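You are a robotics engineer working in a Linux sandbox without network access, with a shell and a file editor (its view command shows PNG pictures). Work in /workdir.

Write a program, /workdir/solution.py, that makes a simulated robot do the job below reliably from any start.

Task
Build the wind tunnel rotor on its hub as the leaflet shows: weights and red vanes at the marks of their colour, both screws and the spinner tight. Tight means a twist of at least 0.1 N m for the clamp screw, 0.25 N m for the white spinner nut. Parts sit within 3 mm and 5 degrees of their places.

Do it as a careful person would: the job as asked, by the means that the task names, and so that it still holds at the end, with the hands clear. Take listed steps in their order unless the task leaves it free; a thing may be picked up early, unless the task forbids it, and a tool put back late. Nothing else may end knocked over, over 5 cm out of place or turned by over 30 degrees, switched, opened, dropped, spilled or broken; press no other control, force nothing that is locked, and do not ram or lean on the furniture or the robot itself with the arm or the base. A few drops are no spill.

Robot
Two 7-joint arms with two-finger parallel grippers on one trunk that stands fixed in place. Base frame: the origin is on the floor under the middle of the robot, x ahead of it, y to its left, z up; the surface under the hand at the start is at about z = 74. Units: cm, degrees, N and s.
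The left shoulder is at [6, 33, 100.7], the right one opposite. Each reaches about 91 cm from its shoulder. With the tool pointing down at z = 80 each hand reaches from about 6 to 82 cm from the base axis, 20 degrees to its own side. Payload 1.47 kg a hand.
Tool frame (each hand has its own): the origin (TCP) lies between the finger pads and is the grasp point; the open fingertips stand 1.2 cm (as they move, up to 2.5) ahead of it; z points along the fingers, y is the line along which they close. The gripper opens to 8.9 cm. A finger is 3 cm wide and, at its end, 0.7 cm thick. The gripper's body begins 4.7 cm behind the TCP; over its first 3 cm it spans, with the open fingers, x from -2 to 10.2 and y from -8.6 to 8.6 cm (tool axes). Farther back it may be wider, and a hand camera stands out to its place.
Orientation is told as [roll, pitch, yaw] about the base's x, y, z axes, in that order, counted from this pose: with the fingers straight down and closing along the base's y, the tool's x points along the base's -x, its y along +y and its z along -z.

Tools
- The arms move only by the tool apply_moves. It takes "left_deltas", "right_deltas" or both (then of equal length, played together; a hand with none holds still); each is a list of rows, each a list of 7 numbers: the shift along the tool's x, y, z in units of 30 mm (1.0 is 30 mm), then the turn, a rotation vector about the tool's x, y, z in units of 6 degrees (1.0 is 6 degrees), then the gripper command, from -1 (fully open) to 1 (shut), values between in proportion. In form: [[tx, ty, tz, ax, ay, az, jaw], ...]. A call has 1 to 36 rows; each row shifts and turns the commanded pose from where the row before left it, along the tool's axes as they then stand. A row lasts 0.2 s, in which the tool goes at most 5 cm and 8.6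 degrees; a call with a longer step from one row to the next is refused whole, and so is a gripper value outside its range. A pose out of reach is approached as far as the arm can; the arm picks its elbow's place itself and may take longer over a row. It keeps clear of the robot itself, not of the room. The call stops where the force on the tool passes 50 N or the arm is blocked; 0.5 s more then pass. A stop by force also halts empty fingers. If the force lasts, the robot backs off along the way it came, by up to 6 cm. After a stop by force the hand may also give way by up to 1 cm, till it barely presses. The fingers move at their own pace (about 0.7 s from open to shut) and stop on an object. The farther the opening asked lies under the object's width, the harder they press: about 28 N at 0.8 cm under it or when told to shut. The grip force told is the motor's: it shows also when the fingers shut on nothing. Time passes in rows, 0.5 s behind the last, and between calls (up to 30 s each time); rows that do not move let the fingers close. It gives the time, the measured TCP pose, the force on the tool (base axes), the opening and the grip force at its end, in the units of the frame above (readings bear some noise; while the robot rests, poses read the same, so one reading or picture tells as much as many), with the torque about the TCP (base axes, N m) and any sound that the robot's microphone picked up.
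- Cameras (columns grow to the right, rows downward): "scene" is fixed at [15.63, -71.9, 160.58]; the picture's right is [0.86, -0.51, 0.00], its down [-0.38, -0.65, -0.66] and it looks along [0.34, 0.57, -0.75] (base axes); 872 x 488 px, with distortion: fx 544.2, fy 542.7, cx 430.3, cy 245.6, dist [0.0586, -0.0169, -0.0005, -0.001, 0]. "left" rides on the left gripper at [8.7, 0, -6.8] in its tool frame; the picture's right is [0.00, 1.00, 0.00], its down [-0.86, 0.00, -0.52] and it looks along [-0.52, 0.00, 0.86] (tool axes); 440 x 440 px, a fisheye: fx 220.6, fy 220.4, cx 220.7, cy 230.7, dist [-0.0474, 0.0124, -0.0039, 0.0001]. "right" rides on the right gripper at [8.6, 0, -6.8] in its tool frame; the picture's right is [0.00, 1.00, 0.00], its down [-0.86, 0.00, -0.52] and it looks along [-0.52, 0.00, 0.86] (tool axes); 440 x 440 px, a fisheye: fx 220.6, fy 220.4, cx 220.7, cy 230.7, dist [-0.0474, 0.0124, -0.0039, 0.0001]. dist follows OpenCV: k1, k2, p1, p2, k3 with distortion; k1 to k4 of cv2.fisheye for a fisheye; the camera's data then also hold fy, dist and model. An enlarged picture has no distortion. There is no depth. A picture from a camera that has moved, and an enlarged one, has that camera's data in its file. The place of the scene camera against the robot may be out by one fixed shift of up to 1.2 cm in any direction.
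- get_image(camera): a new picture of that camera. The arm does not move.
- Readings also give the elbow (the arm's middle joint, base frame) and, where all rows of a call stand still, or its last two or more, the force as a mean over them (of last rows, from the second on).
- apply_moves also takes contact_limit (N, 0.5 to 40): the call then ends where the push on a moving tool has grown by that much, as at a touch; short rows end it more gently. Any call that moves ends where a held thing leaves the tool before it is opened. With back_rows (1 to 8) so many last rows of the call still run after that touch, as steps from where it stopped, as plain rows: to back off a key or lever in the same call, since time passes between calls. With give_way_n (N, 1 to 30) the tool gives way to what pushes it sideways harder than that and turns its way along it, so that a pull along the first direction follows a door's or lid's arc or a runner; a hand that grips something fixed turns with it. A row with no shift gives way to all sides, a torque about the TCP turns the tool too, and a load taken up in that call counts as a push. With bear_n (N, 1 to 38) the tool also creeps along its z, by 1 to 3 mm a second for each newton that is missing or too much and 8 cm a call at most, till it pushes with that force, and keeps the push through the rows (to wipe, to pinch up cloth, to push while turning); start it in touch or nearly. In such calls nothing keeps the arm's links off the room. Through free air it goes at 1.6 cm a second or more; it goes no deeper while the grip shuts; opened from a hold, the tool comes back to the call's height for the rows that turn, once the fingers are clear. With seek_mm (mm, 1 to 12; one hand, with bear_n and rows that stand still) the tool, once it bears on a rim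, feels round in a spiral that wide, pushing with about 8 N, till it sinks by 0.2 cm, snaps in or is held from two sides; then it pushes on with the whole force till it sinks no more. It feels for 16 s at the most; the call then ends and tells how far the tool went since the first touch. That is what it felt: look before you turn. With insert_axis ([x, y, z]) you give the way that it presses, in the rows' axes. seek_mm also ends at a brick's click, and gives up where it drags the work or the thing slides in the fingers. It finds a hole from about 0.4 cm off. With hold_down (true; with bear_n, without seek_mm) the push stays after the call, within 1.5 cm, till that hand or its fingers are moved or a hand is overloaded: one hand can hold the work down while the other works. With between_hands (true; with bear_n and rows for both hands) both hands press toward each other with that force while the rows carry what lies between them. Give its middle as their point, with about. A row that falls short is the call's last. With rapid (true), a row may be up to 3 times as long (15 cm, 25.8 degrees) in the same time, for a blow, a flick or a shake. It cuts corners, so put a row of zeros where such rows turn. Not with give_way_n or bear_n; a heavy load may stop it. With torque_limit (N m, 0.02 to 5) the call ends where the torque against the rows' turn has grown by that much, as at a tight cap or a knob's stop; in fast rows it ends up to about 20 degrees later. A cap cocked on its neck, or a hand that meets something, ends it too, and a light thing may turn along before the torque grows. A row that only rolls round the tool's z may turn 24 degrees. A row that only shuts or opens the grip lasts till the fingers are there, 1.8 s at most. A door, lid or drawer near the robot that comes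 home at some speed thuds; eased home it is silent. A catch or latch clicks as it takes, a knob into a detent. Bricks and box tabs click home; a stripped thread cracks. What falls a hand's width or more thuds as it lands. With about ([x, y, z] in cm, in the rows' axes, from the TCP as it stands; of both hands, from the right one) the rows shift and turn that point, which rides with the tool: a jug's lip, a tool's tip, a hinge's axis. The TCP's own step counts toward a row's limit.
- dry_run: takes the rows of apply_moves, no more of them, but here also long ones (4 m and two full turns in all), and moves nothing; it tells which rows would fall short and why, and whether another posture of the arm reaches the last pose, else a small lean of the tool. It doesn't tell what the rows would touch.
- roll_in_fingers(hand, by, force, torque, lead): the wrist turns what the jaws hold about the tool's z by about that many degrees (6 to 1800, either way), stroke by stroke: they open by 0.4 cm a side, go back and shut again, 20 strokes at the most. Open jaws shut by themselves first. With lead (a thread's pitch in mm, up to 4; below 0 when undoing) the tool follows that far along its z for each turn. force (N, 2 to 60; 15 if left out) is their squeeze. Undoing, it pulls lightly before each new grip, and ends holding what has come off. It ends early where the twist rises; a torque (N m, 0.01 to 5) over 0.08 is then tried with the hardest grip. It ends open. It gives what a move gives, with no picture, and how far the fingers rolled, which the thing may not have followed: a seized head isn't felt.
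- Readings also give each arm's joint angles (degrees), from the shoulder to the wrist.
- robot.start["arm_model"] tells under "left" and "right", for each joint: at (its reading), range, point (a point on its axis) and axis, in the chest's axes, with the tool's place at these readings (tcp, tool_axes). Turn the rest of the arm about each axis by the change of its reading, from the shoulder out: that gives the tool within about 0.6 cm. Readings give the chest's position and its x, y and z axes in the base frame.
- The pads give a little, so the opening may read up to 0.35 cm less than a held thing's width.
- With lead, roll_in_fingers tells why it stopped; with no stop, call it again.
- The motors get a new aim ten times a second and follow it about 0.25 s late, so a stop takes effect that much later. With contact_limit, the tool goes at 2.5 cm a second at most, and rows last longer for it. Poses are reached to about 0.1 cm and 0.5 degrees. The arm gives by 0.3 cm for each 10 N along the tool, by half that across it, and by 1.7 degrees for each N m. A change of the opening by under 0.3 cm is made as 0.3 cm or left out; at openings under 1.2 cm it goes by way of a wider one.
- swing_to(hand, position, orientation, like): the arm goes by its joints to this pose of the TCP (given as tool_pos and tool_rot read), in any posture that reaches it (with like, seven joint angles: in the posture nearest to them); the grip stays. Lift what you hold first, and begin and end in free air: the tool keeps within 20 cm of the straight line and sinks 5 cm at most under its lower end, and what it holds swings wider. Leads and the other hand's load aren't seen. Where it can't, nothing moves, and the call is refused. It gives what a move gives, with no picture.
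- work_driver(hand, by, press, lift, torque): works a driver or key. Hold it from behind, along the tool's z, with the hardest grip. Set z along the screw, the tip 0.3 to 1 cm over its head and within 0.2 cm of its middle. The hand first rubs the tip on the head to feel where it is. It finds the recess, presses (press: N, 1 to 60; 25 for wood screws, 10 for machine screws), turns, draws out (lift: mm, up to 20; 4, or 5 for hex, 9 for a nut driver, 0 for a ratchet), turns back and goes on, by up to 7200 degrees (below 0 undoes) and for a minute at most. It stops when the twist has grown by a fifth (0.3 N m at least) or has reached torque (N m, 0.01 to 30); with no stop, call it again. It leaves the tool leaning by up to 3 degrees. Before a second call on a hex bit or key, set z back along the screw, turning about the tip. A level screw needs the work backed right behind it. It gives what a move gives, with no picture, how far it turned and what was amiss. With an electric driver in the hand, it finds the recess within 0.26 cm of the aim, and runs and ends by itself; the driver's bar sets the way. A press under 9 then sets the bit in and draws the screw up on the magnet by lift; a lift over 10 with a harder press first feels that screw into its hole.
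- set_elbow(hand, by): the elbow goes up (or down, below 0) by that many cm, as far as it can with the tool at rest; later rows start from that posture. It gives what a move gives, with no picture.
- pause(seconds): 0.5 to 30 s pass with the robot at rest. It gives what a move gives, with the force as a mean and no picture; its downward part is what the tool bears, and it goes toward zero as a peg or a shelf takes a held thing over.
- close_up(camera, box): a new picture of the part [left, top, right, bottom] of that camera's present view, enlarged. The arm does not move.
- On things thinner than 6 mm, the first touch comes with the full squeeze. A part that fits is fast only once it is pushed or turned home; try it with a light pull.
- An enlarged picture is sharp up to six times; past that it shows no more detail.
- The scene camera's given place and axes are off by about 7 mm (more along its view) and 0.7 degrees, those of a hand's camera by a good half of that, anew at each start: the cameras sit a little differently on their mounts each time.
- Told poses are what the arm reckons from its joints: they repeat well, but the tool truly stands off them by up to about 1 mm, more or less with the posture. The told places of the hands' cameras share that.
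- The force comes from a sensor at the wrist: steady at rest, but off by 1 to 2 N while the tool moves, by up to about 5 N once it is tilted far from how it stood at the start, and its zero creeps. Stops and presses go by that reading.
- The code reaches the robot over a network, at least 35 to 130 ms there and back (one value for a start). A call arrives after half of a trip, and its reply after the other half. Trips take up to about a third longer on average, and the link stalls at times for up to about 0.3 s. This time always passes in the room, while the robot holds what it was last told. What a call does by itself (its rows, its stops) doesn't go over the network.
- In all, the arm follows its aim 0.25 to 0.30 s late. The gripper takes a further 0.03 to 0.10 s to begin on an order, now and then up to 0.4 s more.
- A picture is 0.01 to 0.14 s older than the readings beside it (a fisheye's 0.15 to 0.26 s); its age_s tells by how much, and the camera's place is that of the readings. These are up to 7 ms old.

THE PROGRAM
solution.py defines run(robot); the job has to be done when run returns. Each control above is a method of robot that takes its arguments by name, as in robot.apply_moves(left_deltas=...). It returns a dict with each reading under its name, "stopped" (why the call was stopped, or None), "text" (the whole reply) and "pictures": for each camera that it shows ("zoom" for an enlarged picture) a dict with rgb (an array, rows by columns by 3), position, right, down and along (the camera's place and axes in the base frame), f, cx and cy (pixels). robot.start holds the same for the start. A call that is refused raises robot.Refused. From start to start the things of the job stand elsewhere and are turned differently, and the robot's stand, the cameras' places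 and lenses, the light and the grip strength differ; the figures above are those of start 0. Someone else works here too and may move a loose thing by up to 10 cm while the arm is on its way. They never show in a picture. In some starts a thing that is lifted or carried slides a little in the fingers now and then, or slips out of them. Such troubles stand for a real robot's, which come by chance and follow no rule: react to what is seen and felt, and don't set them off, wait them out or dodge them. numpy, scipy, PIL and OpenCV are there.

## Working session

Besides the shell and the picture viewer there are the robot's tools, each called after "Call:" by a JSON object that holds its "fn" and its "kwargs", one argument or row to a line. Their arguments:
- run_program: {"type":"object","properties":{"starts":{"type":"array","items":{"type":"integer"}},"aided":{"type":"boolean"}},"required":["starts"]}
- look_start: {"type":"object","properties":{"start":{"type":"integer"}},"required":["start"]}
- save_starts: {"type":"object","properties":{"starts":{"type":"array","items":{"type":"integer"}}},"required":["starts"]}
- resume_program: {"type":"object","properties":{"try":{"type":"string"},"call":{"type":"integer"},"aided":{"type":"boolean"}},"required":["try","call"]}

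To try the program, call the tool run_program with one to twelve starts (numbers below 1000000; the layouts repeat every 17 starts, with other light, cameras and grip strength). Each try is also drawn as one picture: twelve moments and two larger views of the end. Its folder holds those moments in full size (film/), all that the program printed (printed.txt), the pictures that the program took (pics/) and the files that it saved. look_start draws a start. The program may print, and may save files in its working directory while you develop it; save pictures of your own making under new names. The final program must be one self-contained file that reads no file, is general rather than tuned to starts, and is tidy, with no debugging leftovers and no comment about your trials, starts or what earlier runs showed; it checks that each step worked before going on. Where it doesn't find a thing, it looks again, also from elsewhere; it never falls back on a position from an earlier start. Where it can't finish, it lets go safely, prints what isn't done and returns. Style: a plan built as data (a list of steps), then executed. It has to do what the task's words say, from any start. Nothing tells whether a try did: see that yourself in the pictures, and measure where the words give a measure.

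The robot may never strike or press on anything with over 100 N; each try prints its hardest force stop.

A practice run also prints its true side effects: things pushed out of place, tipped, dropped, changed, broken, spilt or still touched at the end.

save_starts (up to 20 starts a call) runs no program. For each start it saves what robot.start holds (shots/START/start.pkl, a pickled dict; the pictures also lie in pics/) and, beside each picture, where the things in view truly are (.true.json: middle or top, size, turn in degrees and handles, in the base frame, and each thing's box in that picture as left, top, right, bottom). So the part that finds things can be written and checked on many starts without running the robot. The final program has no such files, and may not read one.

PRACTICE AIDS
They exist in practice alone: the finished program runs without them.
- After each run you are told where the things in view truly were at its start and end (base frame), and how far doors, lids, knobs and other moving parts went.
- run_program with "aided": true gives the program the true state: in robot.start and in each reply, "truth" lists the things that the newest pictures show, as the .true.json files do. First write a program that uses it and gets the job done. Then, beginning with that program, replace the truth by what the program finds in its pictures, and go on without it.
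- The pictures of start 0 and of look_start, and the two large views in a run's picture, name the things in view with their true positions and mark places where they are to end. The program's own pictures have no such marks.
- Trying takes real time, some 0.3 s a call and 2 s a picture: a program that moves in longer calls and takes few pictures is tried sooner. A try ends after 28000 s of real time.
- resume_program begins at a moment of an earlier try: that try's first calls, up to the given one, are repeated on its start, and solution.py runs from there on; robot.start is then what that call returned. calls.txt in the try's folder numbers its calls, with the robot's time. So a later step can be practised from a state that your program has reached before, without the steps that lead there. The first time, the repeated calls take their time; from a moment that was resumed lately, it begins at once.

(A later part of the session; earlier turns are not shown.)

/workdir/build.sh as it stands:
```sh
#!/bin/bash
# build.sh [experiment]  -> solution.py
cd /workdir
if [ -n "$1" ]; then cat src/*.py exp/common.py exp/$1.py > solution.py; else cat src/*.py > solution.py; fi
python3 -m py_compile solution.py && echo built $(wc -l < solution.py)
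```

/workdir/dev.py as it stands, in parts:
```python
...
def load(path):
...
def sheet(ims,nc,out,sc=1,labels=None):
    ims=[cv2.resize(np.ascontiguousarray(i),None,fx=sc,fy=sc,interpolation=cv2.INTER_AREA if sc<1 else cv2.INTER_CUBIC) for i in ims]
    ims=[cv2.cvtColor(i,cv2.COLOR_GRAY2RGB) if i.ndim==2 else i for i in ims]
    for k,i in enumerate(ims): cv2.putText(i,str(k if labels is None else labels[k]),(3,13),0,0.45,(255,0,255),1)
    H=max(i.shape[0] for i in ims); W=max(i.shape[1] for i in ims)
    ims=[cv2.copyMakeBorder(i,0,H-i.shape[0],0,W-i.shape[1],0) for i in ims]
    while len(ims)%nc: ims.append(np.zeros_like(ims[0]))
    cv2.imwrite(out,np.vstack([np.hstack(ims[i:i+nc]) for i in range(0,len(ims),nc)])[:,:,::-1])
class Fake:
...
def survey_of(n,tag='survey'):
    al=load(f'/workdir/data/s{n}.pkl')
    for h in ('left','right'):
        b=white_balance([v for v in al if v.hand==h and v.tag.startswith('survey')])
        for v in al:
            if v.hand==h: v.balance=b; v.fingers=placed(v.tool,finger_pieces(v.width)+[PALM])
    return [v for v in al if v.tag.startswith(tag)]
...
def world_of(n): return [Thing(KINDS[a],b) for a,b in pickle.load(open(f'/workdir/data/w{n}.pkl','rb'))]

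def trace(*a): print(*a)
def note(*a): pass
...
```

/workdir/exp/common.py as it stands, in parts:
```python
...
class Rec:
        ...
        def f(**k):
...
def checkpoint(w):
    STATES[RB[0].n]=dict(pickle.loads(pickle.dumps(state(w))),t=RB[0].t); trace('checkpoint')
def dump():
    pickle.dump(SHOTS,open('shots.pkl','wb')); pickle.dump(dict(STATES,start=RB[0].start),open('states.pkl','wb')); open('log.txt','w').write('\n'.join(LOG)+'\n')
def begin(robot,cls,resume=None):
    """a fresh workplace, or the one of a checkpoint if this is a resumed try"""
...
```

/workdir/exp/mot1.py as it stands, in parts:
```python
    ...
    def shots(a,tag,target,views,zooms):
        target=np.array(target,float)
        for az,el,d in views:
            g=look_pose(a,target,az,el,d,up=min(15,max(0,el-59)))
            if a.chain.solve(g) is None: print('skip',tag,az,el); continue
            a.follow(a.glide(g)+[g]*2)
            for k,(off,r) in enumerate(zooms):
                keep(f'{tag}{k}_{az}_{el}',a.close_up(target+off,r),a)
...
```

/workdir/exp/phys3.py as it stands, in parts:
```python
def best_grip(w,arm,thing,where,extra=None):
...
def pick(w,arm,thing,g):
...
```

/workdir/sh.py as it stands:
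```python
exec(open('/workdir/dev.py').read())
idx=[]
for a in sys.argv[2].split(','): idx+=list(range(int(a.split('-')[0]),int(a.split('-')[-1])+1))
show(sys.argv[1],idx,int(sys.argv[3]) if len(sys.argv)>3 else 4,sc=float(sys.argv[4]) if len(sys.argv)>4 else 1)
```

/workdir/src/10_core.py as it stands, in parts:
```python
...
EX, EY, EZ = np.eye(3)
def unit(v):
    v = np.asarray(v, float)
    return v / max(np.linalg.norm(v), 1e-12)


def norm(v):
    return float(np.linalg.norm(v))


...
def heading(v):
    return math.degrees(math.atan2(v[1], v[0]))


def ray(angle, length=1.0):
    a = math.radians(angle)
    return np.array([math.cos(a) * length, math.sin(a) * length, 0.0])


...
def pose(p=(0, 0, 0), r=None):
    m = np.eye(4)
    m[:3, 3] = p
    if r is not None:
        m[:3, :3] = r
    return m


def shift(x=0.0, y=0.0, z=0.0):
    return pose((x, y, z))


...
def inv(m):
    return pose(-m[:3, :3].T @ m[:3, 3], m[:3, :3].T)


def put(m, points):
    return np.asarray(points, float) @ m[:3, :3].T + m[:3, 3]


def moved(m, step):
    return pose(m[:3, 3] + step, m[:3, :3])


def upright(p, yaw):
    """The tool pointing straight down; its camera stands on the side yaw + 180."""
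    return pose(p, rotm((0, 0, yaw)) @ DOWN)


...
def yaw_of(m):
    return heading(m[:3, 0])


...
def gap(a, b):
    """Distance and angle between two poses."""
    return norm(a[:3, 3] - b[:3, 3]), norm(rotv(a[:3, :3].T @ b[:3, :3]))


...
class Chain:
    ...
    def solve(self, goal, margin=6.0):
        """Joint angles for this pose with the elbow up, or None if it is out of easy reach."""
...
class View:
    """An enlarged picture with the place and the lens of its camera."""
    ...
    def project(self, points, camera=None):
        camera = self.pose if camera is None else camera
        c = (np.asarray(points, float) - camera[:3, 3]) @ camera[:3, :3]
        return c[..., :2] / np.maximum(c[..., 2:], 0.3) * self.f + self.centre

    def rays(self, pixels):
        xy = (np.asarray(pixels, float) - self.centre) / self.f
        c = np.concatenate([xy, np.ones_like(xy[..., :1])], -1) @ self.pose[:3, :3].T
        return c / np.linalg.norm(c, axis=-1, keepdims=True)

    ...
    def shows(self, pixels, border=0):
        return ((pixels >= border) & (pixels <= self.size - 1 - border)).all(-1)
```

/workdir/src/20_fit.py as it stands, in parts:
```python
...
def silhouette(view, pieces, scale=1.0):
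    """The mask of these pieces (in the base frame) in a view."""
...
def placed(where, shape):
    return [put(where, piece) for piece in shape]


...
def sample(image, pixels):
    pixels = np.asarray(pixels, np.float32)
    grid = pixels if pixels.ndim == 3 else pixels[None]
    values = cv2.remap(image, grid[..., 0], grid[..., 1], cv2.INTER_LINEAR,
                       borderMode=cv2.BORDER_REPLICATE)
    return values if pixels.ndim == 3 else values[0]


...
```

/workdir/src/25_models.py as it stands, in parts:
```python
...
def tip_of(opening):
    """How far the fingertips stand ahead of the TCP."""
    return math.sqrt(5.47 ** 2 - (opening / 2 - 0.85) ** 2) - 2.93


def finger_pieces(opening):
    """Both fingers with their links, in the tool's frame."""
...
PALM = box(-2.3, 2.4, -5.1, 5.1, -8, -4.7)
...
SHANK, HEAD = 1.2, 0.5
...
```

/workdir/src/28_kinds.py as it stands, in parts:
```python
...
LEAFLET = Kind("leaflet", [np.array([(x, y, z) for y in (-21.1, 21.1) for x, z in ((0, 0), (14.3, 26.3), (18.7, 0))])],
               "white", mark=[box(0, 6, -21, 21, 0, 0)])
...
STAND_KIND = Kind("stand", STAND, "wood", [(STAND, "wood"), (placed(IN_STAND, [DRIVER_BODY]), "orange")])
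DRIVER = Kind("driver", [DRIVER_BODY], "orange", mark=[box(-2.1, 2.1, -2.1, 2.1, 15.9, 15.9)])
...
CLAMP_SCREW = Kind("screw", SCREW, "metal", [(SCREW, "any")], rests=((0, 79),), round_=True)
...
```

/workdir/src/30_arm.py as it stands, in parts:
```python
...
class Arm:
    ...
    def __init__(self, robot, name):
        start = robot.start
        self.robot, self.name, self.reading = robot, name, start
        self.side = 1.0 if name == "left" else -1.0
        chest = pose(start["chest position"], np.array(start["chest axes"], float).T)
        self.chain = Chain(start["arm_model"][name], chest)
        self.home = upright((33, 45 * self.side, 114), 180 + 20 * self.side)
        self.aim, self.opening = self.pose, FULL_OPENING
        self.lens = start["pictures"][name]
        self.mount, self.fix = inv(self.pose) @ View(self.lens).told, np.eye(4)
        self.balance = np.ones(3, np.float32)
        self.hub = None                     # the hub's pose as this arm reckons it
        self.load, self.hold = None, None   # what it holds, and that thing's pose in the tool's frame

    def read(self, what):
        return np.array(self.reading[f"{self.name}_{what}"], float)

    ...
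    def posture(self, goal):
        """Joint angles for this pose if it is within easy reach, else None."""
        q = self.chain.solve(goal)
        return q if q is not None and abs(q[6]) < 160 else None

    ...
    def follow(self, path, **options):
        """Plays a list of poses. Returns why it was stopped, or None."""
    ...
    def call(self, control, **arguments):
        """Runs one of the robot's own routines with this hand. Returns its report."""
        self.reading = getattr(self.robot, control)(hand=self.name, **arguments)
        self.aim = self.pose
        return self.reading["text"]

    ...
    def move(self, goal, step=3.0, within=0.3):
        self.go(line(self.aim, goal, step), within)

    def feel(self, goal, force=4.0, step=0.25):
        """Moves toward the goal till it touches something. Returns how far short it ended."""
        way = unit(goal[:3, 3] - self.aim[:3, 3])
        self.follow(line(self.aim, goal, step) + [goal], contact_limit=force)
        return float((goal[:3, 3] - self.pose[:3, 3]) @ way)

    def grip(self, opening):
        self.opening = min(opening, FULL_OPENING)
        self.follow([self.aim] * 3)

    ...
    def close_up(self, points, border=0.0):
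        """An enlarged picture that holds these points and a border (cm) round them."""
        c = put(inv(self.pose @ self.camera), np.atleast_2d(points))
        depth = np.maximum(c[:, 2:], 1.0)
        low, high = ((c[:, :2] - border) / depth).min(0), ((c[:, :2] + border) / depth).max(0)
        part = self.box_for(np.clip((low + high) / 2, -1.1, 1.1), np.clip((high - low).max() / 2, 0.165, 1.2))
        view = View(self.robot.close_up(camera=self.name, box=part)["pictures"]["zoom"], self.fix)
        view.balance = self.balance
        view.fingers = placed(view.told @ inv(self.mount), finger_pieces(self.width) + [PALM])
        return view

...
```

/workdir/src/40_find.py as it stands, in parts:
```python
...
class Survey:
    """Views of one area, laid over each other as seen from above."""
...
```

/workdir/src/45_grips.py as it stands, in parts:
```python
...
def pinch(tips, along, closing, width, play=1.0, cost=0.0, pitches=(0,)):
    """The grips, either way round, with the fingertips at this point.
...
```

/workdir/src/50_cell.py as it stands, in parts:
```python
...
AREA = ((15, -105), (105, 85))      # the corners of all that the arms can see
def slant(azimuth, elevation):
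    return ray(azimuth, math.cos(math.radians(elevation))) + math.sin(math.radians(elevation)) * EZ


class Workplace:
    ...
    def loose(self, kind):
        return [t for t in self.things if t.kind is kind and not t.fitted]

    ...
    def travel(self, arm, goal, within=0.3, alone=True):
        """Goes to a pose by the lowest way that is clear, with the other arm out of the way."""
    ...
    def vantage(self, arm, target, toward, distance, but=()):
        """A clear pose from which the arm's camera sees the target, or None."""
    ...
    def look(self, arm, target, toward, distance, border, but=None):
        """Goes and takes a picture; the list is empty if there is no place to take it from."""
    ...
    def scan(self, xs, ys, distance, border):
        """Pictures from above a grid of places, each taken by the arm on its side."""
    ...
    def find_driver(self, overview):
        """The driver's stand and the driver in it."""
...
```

View /workdir/v/a.png

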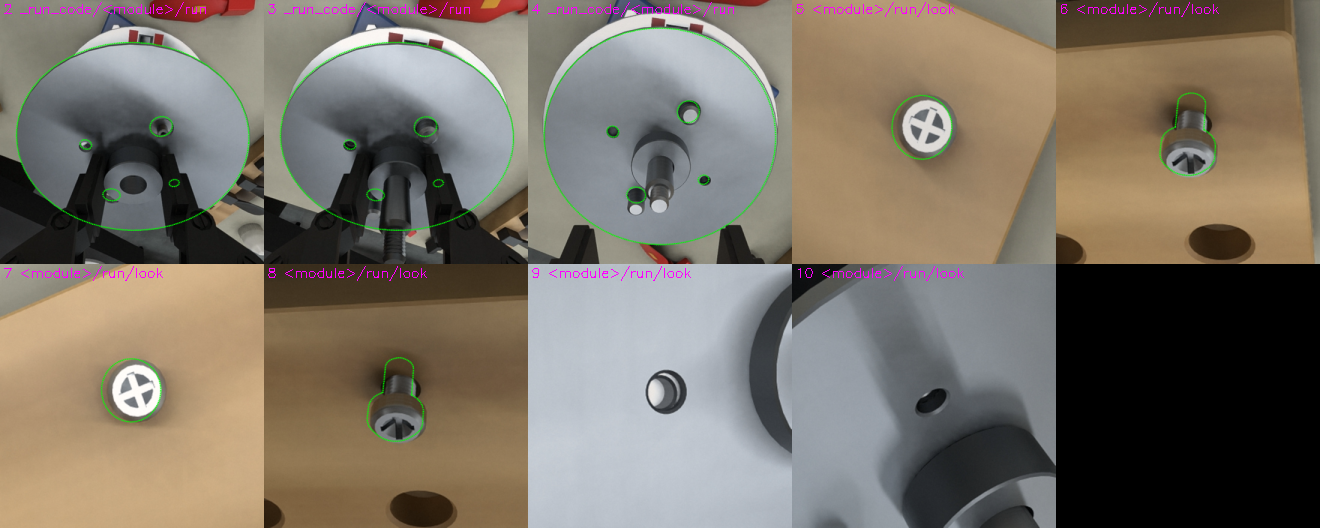

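View /workdir/v/b.png

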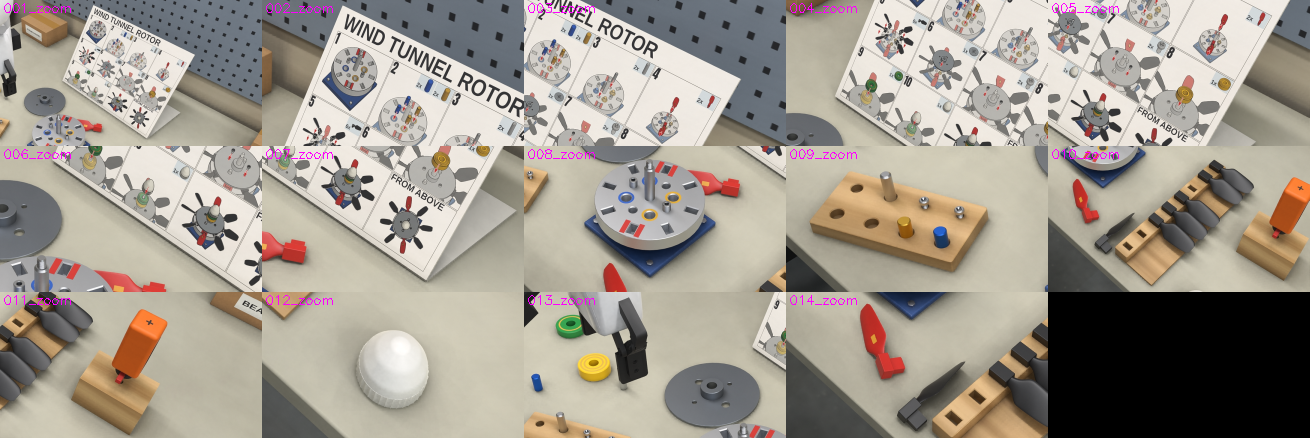

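```bash
cd /workdir && cat > t10.py <<'E'
exec(open('dev.py').read())
ims=[]
for n in range(17):
    t=[t for t in world_of(n) if t.kind is LEAFLET][0]
    u,s=np.meshgrid(np.linspace(22,-22,260),np.linspace(1.02,-.02,180))
    P=put(t.where,np.stack([14.3*s,u,26.3*s],-1).reshape(-1,3))
    out=np.zeros((180*260,3),np.uint8); q=np.zeros(180*260)
    nrm=t.where[:3,:3]@unit((-26.3,0,14.3))
    for v in [v for v in load(f'data/s{n}.pkl') if v.extra['model'] is None]+[View(Fake(n).start['pictures']['scene'])]:
        p=v.project(P); d=v.eye-P; r=np.linalg.norm(d,axis=1)
        m=v.shows(p,2)*(d@nrm)/r*(v.f[0]/r)**2
        if hasattr(v,'tool'): m*=sample(silhouette(v,placed(v.tool,finger_pieces(v.width)+[PALM])),p.reshape(180,260,2)).ravel()==0
        c=sample(v.rgb,p.reshape(180,260,2)).reshape(-1,3); out[m>q]=c[m>q]; q=np.maximum(q,m)
    ims.append(out.reshape(180,260,3))
sheet(ims,6,'v/a.png')
E
python3 t10.py
```

```text
(no output)
```

View /workdir/v/a.png

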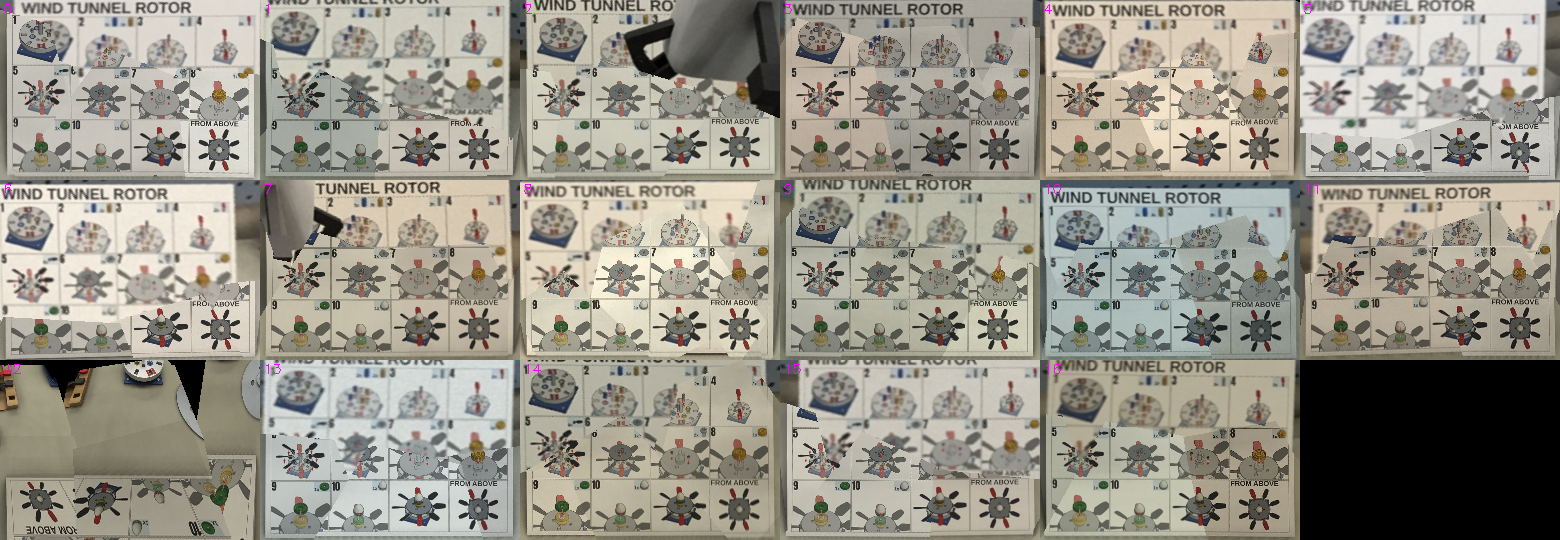

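```bash
cd /workdir && cat exp/proto.txt > exp/phys3.py && cat >> exp/phys3.py <<'E'
def short(t): return ' | '.join(l for l in t.split('\n') if not l.startswith(('left_','right_','time_s','chest','left j')))
def run(robot):
    w=begin(robot,Workplace,'012_start0'); L,R=w.arms
    try:
        for i,a in enumerate((67.5,)):
            t=w.loose(CLAMP_SCREW)[0]; r,g=best_grip(w,L,t,t.where); pick(w,L,t,g)
            top=L.hub@pose(ray(a,3.6)+1.75*EZ)
            T=upright(top[:3,3]+(SHANK+tip_of(1.08))*EZ,heading(top[:3,3]-L.hub[:3,3])+(180 if L.posture(upright(top[:3,3]+4*EZ,heading(top[:3,3]-L.hub[:3,3])+180)) is not None else 0))
            w.travel(L,moved(T,2*EZ)); L.move(moved(T,.6*EZ),within=.05)
            v=L.close_up(top[:3,3]+EZ,1.5); note([v],CLAMP_SCREW,L.pose@L.hold)
            for j in range(2): trace('depth',1.5-L.feel(moved(T,-1.5*EZ),3),L.read('force'))
            v=L.close_up(top[:3,3]+EZ,1.5); note([v],CLAMP_SCREW,L.pose@L.hold)
            checkpoint(w)
            L.follow([L.aim]*3,bear_n=6,seek_mm=2); L.aim=L.pose; trace('seek',(L.pose-T)[:3,3],L.read('force'),short(L.reading['text']))
            v=L.close_up(top[:3,3]+EZ,1.5); note([v],CLAMP_SCREW,L.pose@L.hold)
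            checkpoint(w)
            for j in range(2):
                trace(short(L.call('roll_in_fingers',by=1080,lead=1.0,torque=.2)),(L.pose-T)[:3,3],L.read('force'),L.read('wrist_torque'),L.width)
                v=L.close_up(top[:3,3]+EZ,1.5); note([v],CLAMP_SCREW,L.pose@L.hold)
                checkpoint(w)
    finally:
        dump(); print('\n'.join(l for l in LOG if l[0]=='['))
E
./build.sh phys3
```

```text
built 1395
```

Call:
{"fn": "resume_program", "kwargs": {
  "try": "012_start0",
  "call": 292
}}

```text
start 0: the program ran to its end; ended at 612 s after 24 calls; force stops 0; side effects: rig disc is still touched; picture: runs/015_start0/film.png
truly, at the start (base frame, cm): brass balance weight middle [32.3, 41.5, 75.4], turned -33.0 degrees; brass balance weight middle [36.3, 12.9, 76.0], turned -51.0 degrees; blue balance weight middle [37.5, 31.7, 75.4], turned 97.0 degrees; blue balance weight middle [38.9, 9.6, 76.0], turned -51.0 degrees; steel dowel pin middle [49.7, 24.7, 76.2], turned -67.0 degrees; steel dowel pin middle [36.9, 18.8, 76.8], turned -51.0 degrees; black rotor vane middle [58.2, -33.3, 76.6], turned -76.0 degrees; black rotor vane middle [70.4, -30.3, 76.6], turned -76.0 degrees; red gauge vane middle [43.5, -16.6, 75.1], turned 77.0 degrees; black rotor vane middle [62.2, -32.3, 76.6], turned -76.0 degrees; black rotor vane middle [74.5, -29.3, 76.6], turned -76.0 degrees; black rotor vane middle [54.1, -34.3, 76.6], turned -76.0 degrees; red gauge vane middle [67.1, -3.5, 75.1], turned 136.0 degrees; black rotor vane middle [45.5, -27.4, 75.1], turned 14.0 degrees; rotor clamp disc middle [61.4, 15.4, 75.0], turned 8.0 degrees; yellow power ring middle [47.4, 31.1, 74.9], turned 30.0 degrees
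truly, at the end (base frame, cm): brass balance weight middle [57.6, -8.0, 80.4], turned -94.0 degrees; brass balance weight middle [52.6, -9.3, 80.4], turned -112.0 degrees; blue balance weight middle [56.3, -3.1, 80.4], turned 4.0 degrees; blue balance weight middle [51.4, -4.3, 80.4], turned -52.0 degrees; steel dowel pin middle [51.0, -7.2, 81.8], turned -77.0 degrees; steel dowel pin middle [57.9, -5.4, 81.2], turned -55.0 degrees; black rotor vane middle [58.2, -33.3, 76.6], turned -76.0 degrees; black rotor vane middle [70.4, -30.3, 76.6], turned -76.0 degrees; red gauge vane middle [43.5, -16.6, 75.1], turned 77.0 degrees; black rotor vane middle [62.2, -32.3, 76.6], turned -76.0 degrees; black rotor vane middle [74.5, -29.3, 76.6], turned -76.0 degrees; black rotor vane middle [54.1, -34.3, 76.6], turned -76.0 degrees; red gauge vane middle [67.1, -3.5, 75.1], turned 136.0 degrees; black rotor vane middle [45.5, -27.4, 75.1], turned 14.0 degrees; rotor clamp disc middle [54.4, -6.3, 83.0], turned 104.0 degrees; yellow power ring middle [47.4, 31.1, 74.9], turned 30.0 degrees
[295 514s r44 p1] hover screw [ 0.07 -0.05  0.  ] 0.00 0.85
[297 518s r46 p1] short -0.00
[298 519s r48 p1] width 1.05
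[301 523s r53 p2] inhand [-0.1  -0.05  0.  ] [-0.05  0.06 -0.  ] 0.71
[308 534s r67 p3] depth 0.60 [ 1.1 -0.4  0. ]
[309 536s r69 p3] depth 0.60 [ 1.  -0.3 -0.1]
[310 536s r70 p4] checkpoint
[311 553s r92 p4] seek [-0.01  0.02 -0.63] [-1.2  2.5  4.7] the left tool went since the first touch: [0.0, -0.01, -0.03]
[312 553s r93 p5] checkpoint
[313 594s r137 p5] fingers rolled: 197.0 | strokes: 6 | stopped: the twist at the wrist rose to the torque asked for [ 0.08  0.21 -0.66] [ 1.   1.9 -0.5] [0.16 0.13 0.01] 1.60
[314 594s r138 p6] checkpoint
[315 612s r157 p6] fingers rolled: 21.0 | strokes: 2 | stopped: the twist at the wrist rose to the torque asked for [ 0.19  0.31 -0.43] [1.2 2.1 1.6] [0.09 0.15 0.01] 1.60
[316 612s r158 p7] checkpoint
```

```bash
cd /workdir && python3 sh.py 015_start0 1-6 6 0.55
```

```text
(no output)
```

View /workdir/v/a.png

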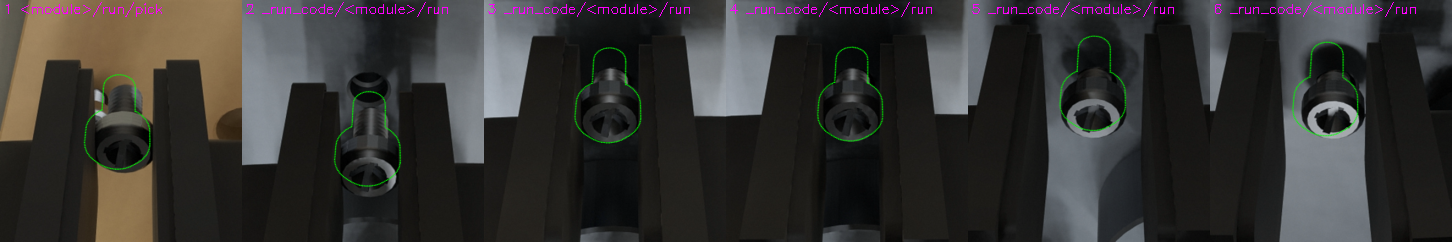

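```bash
cd /workdir && python3 - <<'E'
exec(open('dev.py').read())
for run in ('015_start0','011_start0','012_start0'):
    for v in load(f'runs/{run}/shots.pkl'):
        T=v.told@inv(v.mount); print(run[:3],v.extra['call'],v.tag[-8:],(T-v.tool)[:3,3].round(2),round(gap(T,v.tool)[1],2))
E
grep "#29[3-9]\|#30[0-6]" runs/015_start0/log.txt | cut -c1-110; python3 - <<'E'
import pickle
s=pickle.load(open('/workdir/shots/0/start.pkl','rb')); print(s.keys())
E
grep -n "close_up\|zoom" runs/001_start0/printed.txt | head -5; head -c 1500 runs/001_start0/printed.txt
```

```text
015 295 run/pick [ 0.02  0.03 -0.01] 0.05
015 301 run/pick [-0.03  0.02  0.01] 0.04
015 307 ule>/run [-0.02 -0.04  0.05] 0.03
015 310 ule>/run [-0.03  0.    0.03] 0.02
015 312 ule>/run [-0.03 -0.01 -0.  ] 0.05
015 314 ule>/run [-0.05 -0.01  0.03] 0.04
015 316 ule>/run [-0.03 -0.02  0.02] 0.06
011 206 run/pick [ 0.01  0.02 -0.01] 0.02
011 212 run/pick [0.   0.01 0.02] 0.06
011 223 ule>/run [-0.02  0.04  0.  ] 0.08
011 227 ule>/run [0.   0.07 0.03] 0.12
011 230 run/pick [-0.03  0.04  0.02] 0.06
011 236 run/pick [-0.04  0.05 -0.  ] 0.09
011 243 ule>/run [-0.02  0.03 -0.  ] 0.07
011 247 ule>/run [ 0.02  0.03 -0.01] 0.07
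011 250 run/look [-0.01  0.01  0.01] 0.06
012 275 run/pick [-0.    0.04  0.01] 0.11
012 282 run/pick [0.03 0.05 0.02] 0.06
012 285 ule>/run [-0.04 -0.01  0.03] 0.05
012 289 ule>/run [-0.05 -0.    0.01] 0.08
012 292 ule>/run [-0.02  0.02  0.05] 0.04
012 295 run/look [ 0.01 -0.03  0.02] 0.05
012 298 run/look [-0.06 -0.01  0.03] 0.04
012 301 run/look [-0.03 -0.    0.01] 0.04
012 304 run/look [-0.03 -0.    0.03] 0.05
012 307 run/look [-0.05  0.01  0.02] 0.09
012 310 run/look [-0.02 -0.03  0.01] 0.03
   #293 apply l 16 {} p[42.12, 12.1, 86.59] r[0.3, 0.0, 143.4] F[1.0, -0.6, -0.3] T[0.09, 0.13, -0.01] w2.11 g
   #294 apply l 1 {} p[42.12, 12.11, 86.6] r[0.3, 0.0, 143.4] F[0.9, -0.5, -0.2] T[0.07, 0.12, -0.01] w2.11 g0
   #296 apply l 3 {} p[42.25, 12.06, 80.79] r[-0.2, 0.2, 143.4] F[0.8, -0.5, -0.5] T[0.07, 0.1, -0.01] w2.11 g
   #297 apply l 10 {'contact_limit': 4.0} p[42.28, 12.12, 78.63] r[-0.2, 0.2, 143.4] F[0.7, -0.4, -0.4] T[0.06
   #298 apply l 3 {} p[42.28, 12.12, 78.64] r[-0.2, 0.2, 143.4] F[0.7, -0.4, -0.1] T[0.07, 0.07, -0.01] w1.05 
   #299 apply l 10 {'contact_limit': 15} p[42.31, 12.12, 80.77] r[-0.2, 0.2, 143.4] F[1.0, -0.4, -0.3] T[0.06,
   #300 apply l 2 {} p[42.32, 12.13, 83.76] r[-0.2, 0.2, 143.4] F[0.9, -0.5, -0.4] T[0.08, 0.11, -0.01] w1.05 
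   #302 apply l 23 {} p[53.56, -2.82, 88.02] r[0.1, 0.1, -76.1] F[1.0, -0.6, -0.3] T[0.08, 0.13, -0.01] w1.05 
   #303 apply l 2 {} p[53.57, -2.84, 86.66] r[-0.2, -0.3, -76.1] F[1.0, -0.4, -0.6] T[0.05, 0.13, -0.02] w1.05
   #304 apply l 2 {} p[53.57, -2.83, 86.66] r[-0.2, -0.3, -76.1] F[1.1, -0.3, -0.5] T[0.04, 0.15, -0.02] w1.05
   #305 apply l 2 {} p[53.54, -2.91, 86.55] r[0.1, 0.1, -76.6] F[1.1, -0.3, -0.5] T[0.05, 0.14, -0.01] w1.05 g
   #306 apply l 2 {} p[53.6, -2.81, 86.62] r[0.1, 0.1, -76.1] F[0.9, -0.5, -0.5] T[0.08, 0.1, -0.02] w1.05 g27
dict_keys(['stopped', 'text', 'time_s', 'left_tool_pos', 'left_tool_rot', 'left_force', 'left_wrist_torque', 'left_gripper_width', 'left_gripper_force', 'left_joint angles', 'left_elbow', 'right_tool_pos', 'right_tool_rot', 'right_force', 'right_wrist_torque', 'right_gripper_width', 'right_gripper_force', 'right_joint angles', 'right_elbow', 'chest position', 'chest axes', 'pictures', 'arm_model'])
{'stopped': None, 'text': 'time_s: 0.0\nleft_tool_pos: [32.67, 21.53, 116.08]\nleft_tool_rot: [0.0, -0.1, -0.1]\nleft_force: [0.0, 0.0, 0.0]\nleft_wrist_torque: [0.0, 0.0, 0.0]\nleft_gripper_width: 8.87\nleft_gripper_force: 0.1\nleft_joint angles: [52.5, -35.3, -17.6, 114.3, -10.3, 99.5, -143.9]\nleft_elbow: [-0.61, 44.1, 127.49]\nright_tool_pos: [38.9, -4.57, 106.69]\nright_tool_rot: [0.0, 0.0, 0.0]\nright_force: [0.0, 0.0, 0.0]\nright_wrist_torque: [0.0, 0.0, 0.0]\nright_gripper_width: 8.87\nright_gripper_force: 0.0\nright_joint angles: [37.1, -8.7, 3.5, 110.0, 0.5, 78.7, -139.6]\nright_elbow: [6.39, -32.28, 130.51]\nchest position: [-0.0, 0.0, 100.68]\nchest axes: [[1.0, 0.0, 0.0], [0.0, 1.0, 0.0], [0.0, 0.0, 1.0]]', 'time_s': 0.0, 'left_tool_pos': [32.67, 21.53, 116.08], 'left_tool_rot': [0.0, -0.1, -0.1], 'left_force': [0.0, 0.0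, 0.0], 'left_wrist_torque': [0.0, 0.0, 0.0], 'left_gripper_width': 8.87, 'left_gripper_force': 0.1, 'left_joint angles': [52.5, -35.3, -17.6, 114.3, -10.3, 99.5, -143.9], 'left_elbow': [-0.61, 44.1, 127.49], 'right_tool_pos': [38.9, -4.57, 106.69], 'right_tool_rot': [0.0, 0.0, 0.0], 'right_force': [0.0, 0.0, 0.0], 'right_wrist_torque': [0.0, 0.0, 0.0], 'right_gripper_width': 8.87, 'right_gripper_force': 0.0, 'right_joint angles': [37.1, -8.7, 3.5, 110.0, 0.5, 78.7, -139.6], 'right_elbow': [6.39, -32.28, 130.51], 'chest position': [-0.0, 0.0, 100.68], 'chest axes': [[1.0, 0.0, 0.0], [0.0, 1.0, 0.0], [0.0, 0.0, 1.0]], 'truth': [{'name': 'brass bala
```

```bash
cd /workdir && python3 - <<'E'
import re
s=open('src/30_arm.py').read()
s=s.replace("""        view.balance = self.balance
        view.fingers = placed(view.told @ inv(self.mount), finger_pieces(self.width) + [PALM])""","""        view.balance, view.tool = self.balance, view.told @ inv(self.mount)
        view.fingers = placed(view.tool, finger_pieces(self.width) + [PALM])""")
open('src/30_arm.py','w').write(s)
E
cat exp/proto.txt > exp/phys3.py && cat >> exp/phys3.py <<'E'
def short(t): return ' | '.join(l for l in t.split('\n') if not l.startswith(('left_','right_','time_s','chest','left j','right j')))
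def run(robot):
    w=begin(robot,Workplace,'015_start0'); L,R=w.arms
    try:
        t=L.load; t.where=L.pose@L.hold; L.grip(L.width+.7); L.load=None; t.fitted=True; L.move(moved(L.aim,8*EZ),1.5)
        wide=w.scan([56],[-38,-64],56,42)
        w.things=[t for t in w.things if t.kind not in(STAND_KIND,DRIVER)]
        st,d=w.find_driver(Survey(wide[R],*AREA)); w.things+=[st,d]; trace(st.where[:3,3],yaw_of(st.where),st.quality)
        for az in (0,90,180,270):
            vs=w.look(R,put(d.where,(0,0,7)),slant(yaw_of(st.where)+az,20),26,9,None); note(vs,STAND_KIND,st.where)
        checkpoint(w)
    finally:
        dump(); print('\n'.join(l for l in LOG if l[0]=='['))
E
./build.sh phys3
```

```text
built 1386
```

Call:
{"fn": "resume_program", "kwargs": {
  "try": "015_start0",
  "call": 310
}}

```text
start 0: the program ran to its end; ended at 590 s after 29 calls; force stops 0; side effects: none; picture: runs/016_start0/film.png
truly, at the start (base frame, cm): brass balance weight middle [32.3, 41.5, 75.4], turned -33.0 degrees; brass balance weight middle [36.3, 12.9, 76.0], turned -51.0 degrees; blue balance weight middle [37.5, 31.7, 75.4], turned 97.0 degrees; blue balance weight middle [38.9, 9.6, 76.0], turned -51.0 degrees; steel dowel pin middle [49.7, 24.7, 76.2], turned -67.0 degrees; steel dowel pin middle [36.9, 18.8, 76.8], turned -51.0 degrees; black rotor vane middle [58.2, -33.3, 76.6], turned -76.0 degrees; black rotor vane middle [70.4, -30.3, 76.6], turned -76.0 degrees; red gauge vane middle [43.5, -16.6, 75.1], turned 77.0 degrees; black rotor vane middle [62.2, -32.3, 76.6], turned -76.0 degrees; black rotor vane middle [74.5, -29.3, 76.6], turned -76.0 degrees; black rotor vane middle [54.1, -34.3, 76.6], turned -76.0 degrees;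 red gauge vane middle [67.1, -3.5, 75.1], turned 136.0 degrees; black rotor vane middle [45.5, -27.4, 75.1], turned 14.0 degrees; rotor clamp disc middle [61.4, 15.4, 75.0], turned 8.0 degrees; yellow power ring middle [47.4, 31.1, 74.9], turned 30.0 degrees
truly, at the end (base frame, cm): steel dowel pin middle [51.0, -7.2, 81.8], turned -77.0 degrees; steel dowel pin middle [57.9, -5.3, 81.2], turned -55.0 degrees; black rotor vane middle [58.2, -33.3, 76.6], turned -76.0 degrees; black rotor vane middle [70.4, -30.3, 76.6], turned -76.0 degrees; red gauge vane middle [43.5, -16.6, 75.1], turned 77.0 degrees; black rotor vane middle [62.2, -32.3, 76.6], turned -76.0 degrees; black rotor vane middle [74.5, -29.3, 76.6], turned -76.0 degrees; black rotor vane middle [54.1, -34.3, 76.6], turned -76.0 degrees; red gauge vane middle [67.1, -3.5, 75.1], turned 136.0 degrees; black rotor vane middle [45.5, -27.4, 75.1], turned 14.0 degrees; rotor clamp disc middle [54.5, -6.2, 83.0], turned 104.0 degrees; yellow power ring middle [47.4, 31.1, 74.9], turned 30.0 degrees; green radio ring middle [48.6, 43.9, 74.7], turned 17.0 degrees; clamp screw middle [39.5, 15.5, 75.9], turned -51.0 degrees; clamp screw middle [53.6, -2.7, 82.6], turned 85.0 degrees; white spinner nut middle [49.4, -48.7, 76.8], turned 81.0 degrees
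[326 564s r49 p4] [ 69.42 -47.18  74.  ] 20.86 0.57
[339 590s r66 p8] checkpoint
```

```bash
cd /workdir && python3 sh.py 016_start0 2-7 3 0.9
```

```text
(no output)
```

View /workdir/v/a.png

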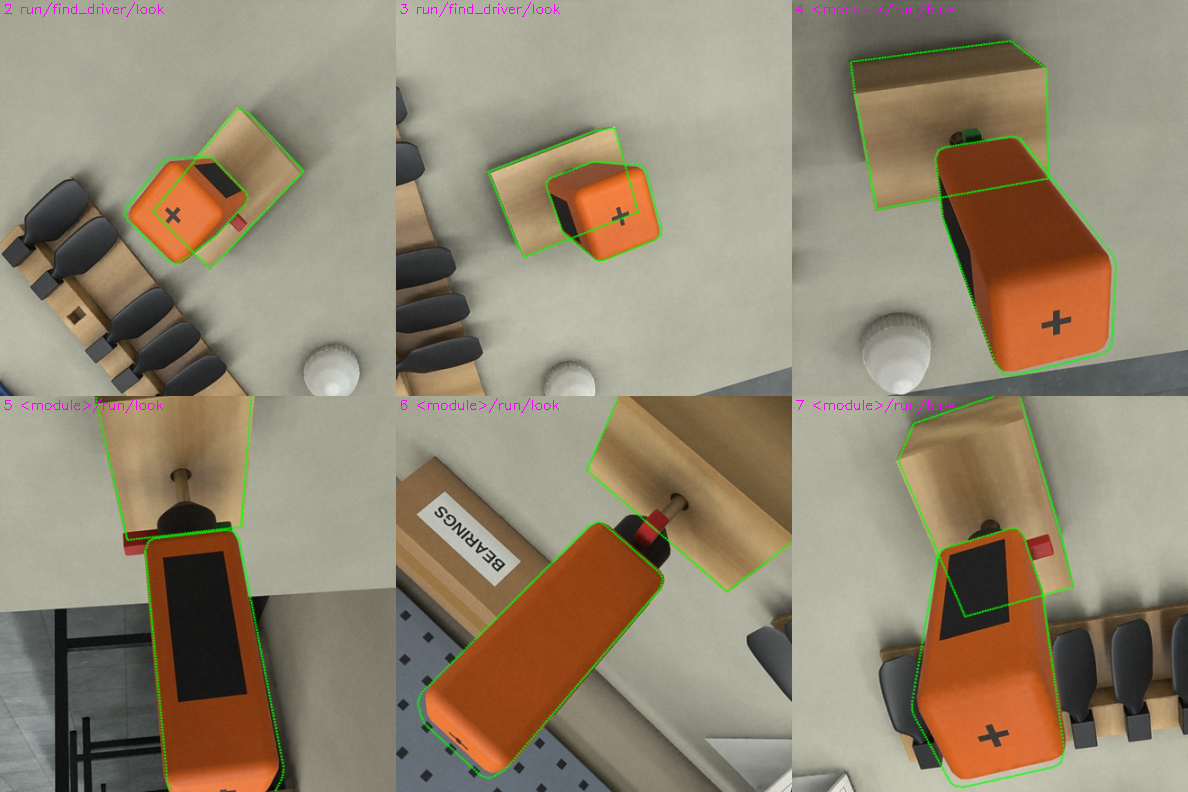

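```bash
cd /workdir && cat exp/proto.txt > exp/phys3.py && cat >> exp/phys3.py <<'E'
def run(robot):
    w=begin(robot,Workplace,'016_start0'); L,R=w.arms
    try:
        d=w.loose(DRIVER)[0]
        gs=[g for g in pinch(9.9*EZ,-EZ,EY,4.2,1.6) if R.posture(d.where@g.tool) is not None]
        g=max(gs,key=lambda g:g.tool[0,0]); T=d.where@g.tool; trace(len(gs),g.tool[0,0])
        R.opening=6; w.travel(R,T@shift(z=-9),.1); trace('short',R.feel(T,4,.5)); R.grip(0); trace(R.width,R.read('force'),R.read('wrist_torque'))
        R.load,R.hold=d,inv(g.tool)
        v=R.close_up(put(d.where,[(0,0,0),(0,0,14)]),2.5); note([v],DRIVER,v.tool@R.hold)
        trace('lift',R.feel(moved(R.aim,8*EZ),15,.5),R.read('force'))
        tip=put(R.pose@R.hold,(0,0,-3))
        v=R.close_up(put(R.pose@R.hold,[(0,0,-4),(0,0,14)]),2.5); note([v],DRIVER,v.tool@R.hold)
        v=R.close_up(tip,2)
        h=put(R.hub,ray(67.5,3.6)+2.8*EZ); trace(h)
        H=upright(h+(12.3+9)*EZ,heading(h-R.hub[:3,3])+90)
        w.travel(R,H); v=R.close_up(h+2*EZ,3); trace(R.pose,R.hold)
        checkpoint(w)
        for az in (80,150):
            p=w.vantage(L,h+4*EZ,slant(az,15),30,None); w.travel(L,p,alone=False); L.follow([L.aim]); v=L.close_up(h+5*EZ,6); note([v],DRIVER,R.pose@R.hold)
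    finally:
        dump(); print('\n'.join(l for l in LOG if l[0]=='['))
E
./build.sh phys3
```

```text
built 1394
```

Call:
{"fn": "resume_program", "kwargs": {
  "try": "016_start0",
  "call": 339
}}

```text
start 0: the program ran to its end; ended at 630 s after 18 calls; force stops 0; side effects: rig tools power is still touched; picture: runs/017_start0/film.png
truly, at the start (base frame, cm): brass balance weight middle [32.3, 41.5, 75.4], turned -33.0 degrees; brass balance weight middle [36.3, 12.9, 76.0], turned -51.0 degrees; blue balance weight middle [37.5, 31.7, 75.4], turned 97.0 degrees; blue balance weight middle [38.9, 9.6, 76.0], turned -51.0 degrees; steel dowel pin middle [49.7, 24.7, 76.2], turned -67.0 degrees; steel dowel pin middle [36.9, 18.8, 76.8], turned -51.0 degrees; black rotor vane middle [58.2, -33.3, 76.6], turned -76.0 degrees; black rotor vane middle [70.4, -30.3, 76.6], turned -76.0 degrees; red gauge vane middle [43.5, -16.6, 75.1], turned 77.0 degrees; black rotor vane middle [62.2, -32.3, 76.6], turned -76.0 degrees; black rotor vane middle [74.5, -29.3, 76.6], turned -76.0 degrees; black rotor vane middle [54.1, -34.3, 76.6], turned -76.0 degrees; red gauge vane middle [67.1, -3.5, 75.1], turned 136.0 degrees; black rotor vane middle [45.5, -27.4, 75.1], turned 14.0 degrees; rotor clamp disc middle [61.4, 15.4, 75.0], turned 8.0 degrees; yellow power ring middle [47.4, 31.1, 74.9], turned 30.0 degrees
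truly, at the end (base frame, cm): steel dowel pin middle [51.0, -7.2, 81.8], turned -77.0 degrees; steel dowel pin middle [57.9, -5.3, 81.2], turned -55.0 degrees; black rotor vane middle [58.2, -33.3, 76.6], turned -76.0 degrees; black rotor vane middle [70.4, -30.3, 76.6], turned -76.0 degrees; red gauge vane middle [43.5, -16.6, 75.1], turned 77.0 degrees; black rotor vane middle [62.2, -32.3, 76.6], turned -76.0 degrees; black rotor vane middle [74.5, -29.3, 76.6], turned -76.0 degrees; black rotor vane middle [54.1, -34.3, 76.6], turned -76.0 degrees; red gauge vane middle [67.1, -3.5, 75.1], turned 136.0 degrees; black rotor vane middle [45.5, -27.4, 75.1], turned 14.0 degrees; rotor clamp disc middle [54.5, -6.2, 83.0], turned 104.0 degrees; yellow power ring middle [47.4, 31.1, 74.9], turned 30.0 degrees; green radio ring middle [48.6, 43.9, 74.7], turned 17.0 degrees; clamp screw middle [53.6, -2.7, 82.6], turned 85.0 degrees; white spinner nut middle [49.4, -48.7, 76.8], turned 81.0 degrees; electric cross screwdriver middle [52.7, -1.2, 100.3], turned -75.0 degrees
[339 0s r32 p0] 2 1.00
[341 599s r38 p0] short 0.11
[342 601s r40 p0] 4.22 [ 0.3 -0.1 -0.3] [0.01 0.06 0.  ]
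[344 605s r45 p1] lift -0.10 [ 0.1 -0.2 -3.5]
[346 605s r46 p3] [53.55 -2.74 83.43]
[350 613s r56 p4] [[  0.97   0.25   0.01  53.66]
 [  0.25  -0.97  -0.    -2.74]
 [  0.01   0.01  -1.   104.83]
 [  0.     0.     0.     1.  ]] [[ 1.   0.   0.   0. ]
 [ 0.  -1.   0.   0. ]
 [ 0.   0.  -1.  12.3]
 [ 0.   0.   0.   1. ]]
[350 613s r56 p4] checkpoint
```

```bash
cd /workdir && python3 sh.py 017_start0 0-5 3 0.9
```

```text
(no output)
```

View /workdir/v/a.png

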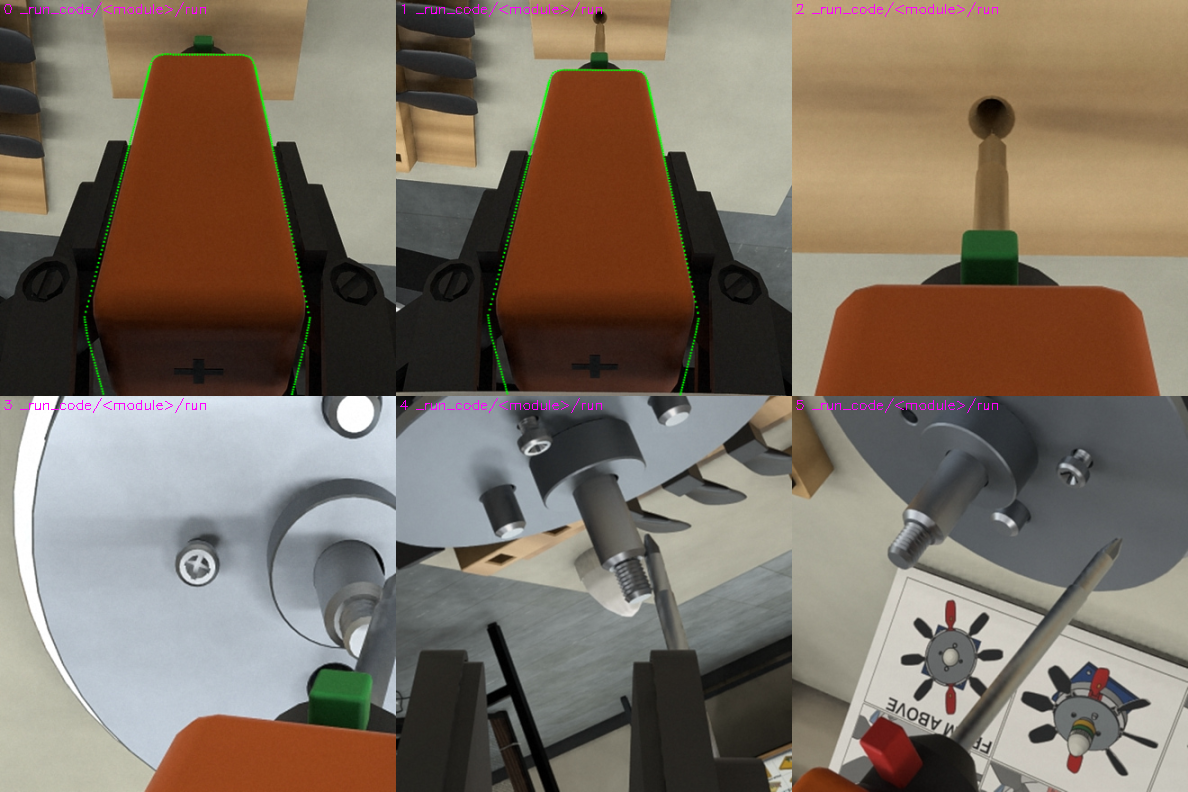

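```bash
cd /workdir && python3 - <<'E'
exec(open('dev.py').read())
vs=load('runs/017_start0/shots.pkl')
v=vs[2]; T=v.told@inv(v.mount)
def onaxis(px):
    d=T[:3,:3].T@v.rays(np.array(px)/.9); o=put(inv(T),v.eye); return o-d*o[0]/d[0]
for n,p in (('tip',(200,134)),('shoulderL',(187,147)),('shoulderR',(213,147)),('shaftL',(183,200)),('shaftR',(217,200)),('hole',(199,117))): print(n,onaxis(p))
def tri(a,pa,b,pb):
    A=np.zeros((3,3));B=np.zeros(3)
    for v,p in ((a,pa),(b,pb)):
        d=v.rays(np.array(p)/.9); M=np.eye(3)-np.outer(d,d); A+=M; B+=M@v.eye
    return np.linalg.solve(A,B)
tip=tri(vs[4],(647-396,534-396),vs[5],(1121-792,538-396)); print(tip, norm(tip-(53.66,-2.74,104.83)))
E
grep "#34[3-9]" runs/017_start0/log.txt | cut -c1-130
```

```text
tip [ 0.    -0.001 19.019]
shoulderL [ 0.    -0.28  18.162]
shoulderR [ 0.     0.29  18.169]
shaftL [ 0.    -0.312 15.11 ]
shaftR [ 0.     0.36  15.118]
hole [ 0.    -0.032 20.208]
[54.788 -0.846 86.121] 18.838022823211436
   #344 apply r 17 {'contact_limit': 15} p[69.45, -47.22, 101.4] r[-0.1, 0.1, -159.0] F[0.1, -0.2, -3.5] T[0.02, 0.01, -0.02] w4.2
   #347 apply r 23 {} p[54.13, -3.72, 104.81] r[4.2, 1.3, -166.7] F[5.9, -11.1, -4.0] T[-1.96, -0.96, 0.05] w4.59 g27.3 q[20, 18, 
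   #348 apply r 2 {} p[53.73, -2.97, 104.87] r[0.5, 0.7, -166.2] F[8.4, -12.7, -5.0] T[-2.16, -1.36, 0.12] w5.07 g27.9 q[19, 17, 1
   #349 apply r 2 {} p[53.66, -2.74, 104.83] r[0.3, 0.3, -165.8] F[9.9, -13.1, -3.6] T[-2.3, -1.64, 0.17] w5.17 g27.8 q[19, 18, 17
```

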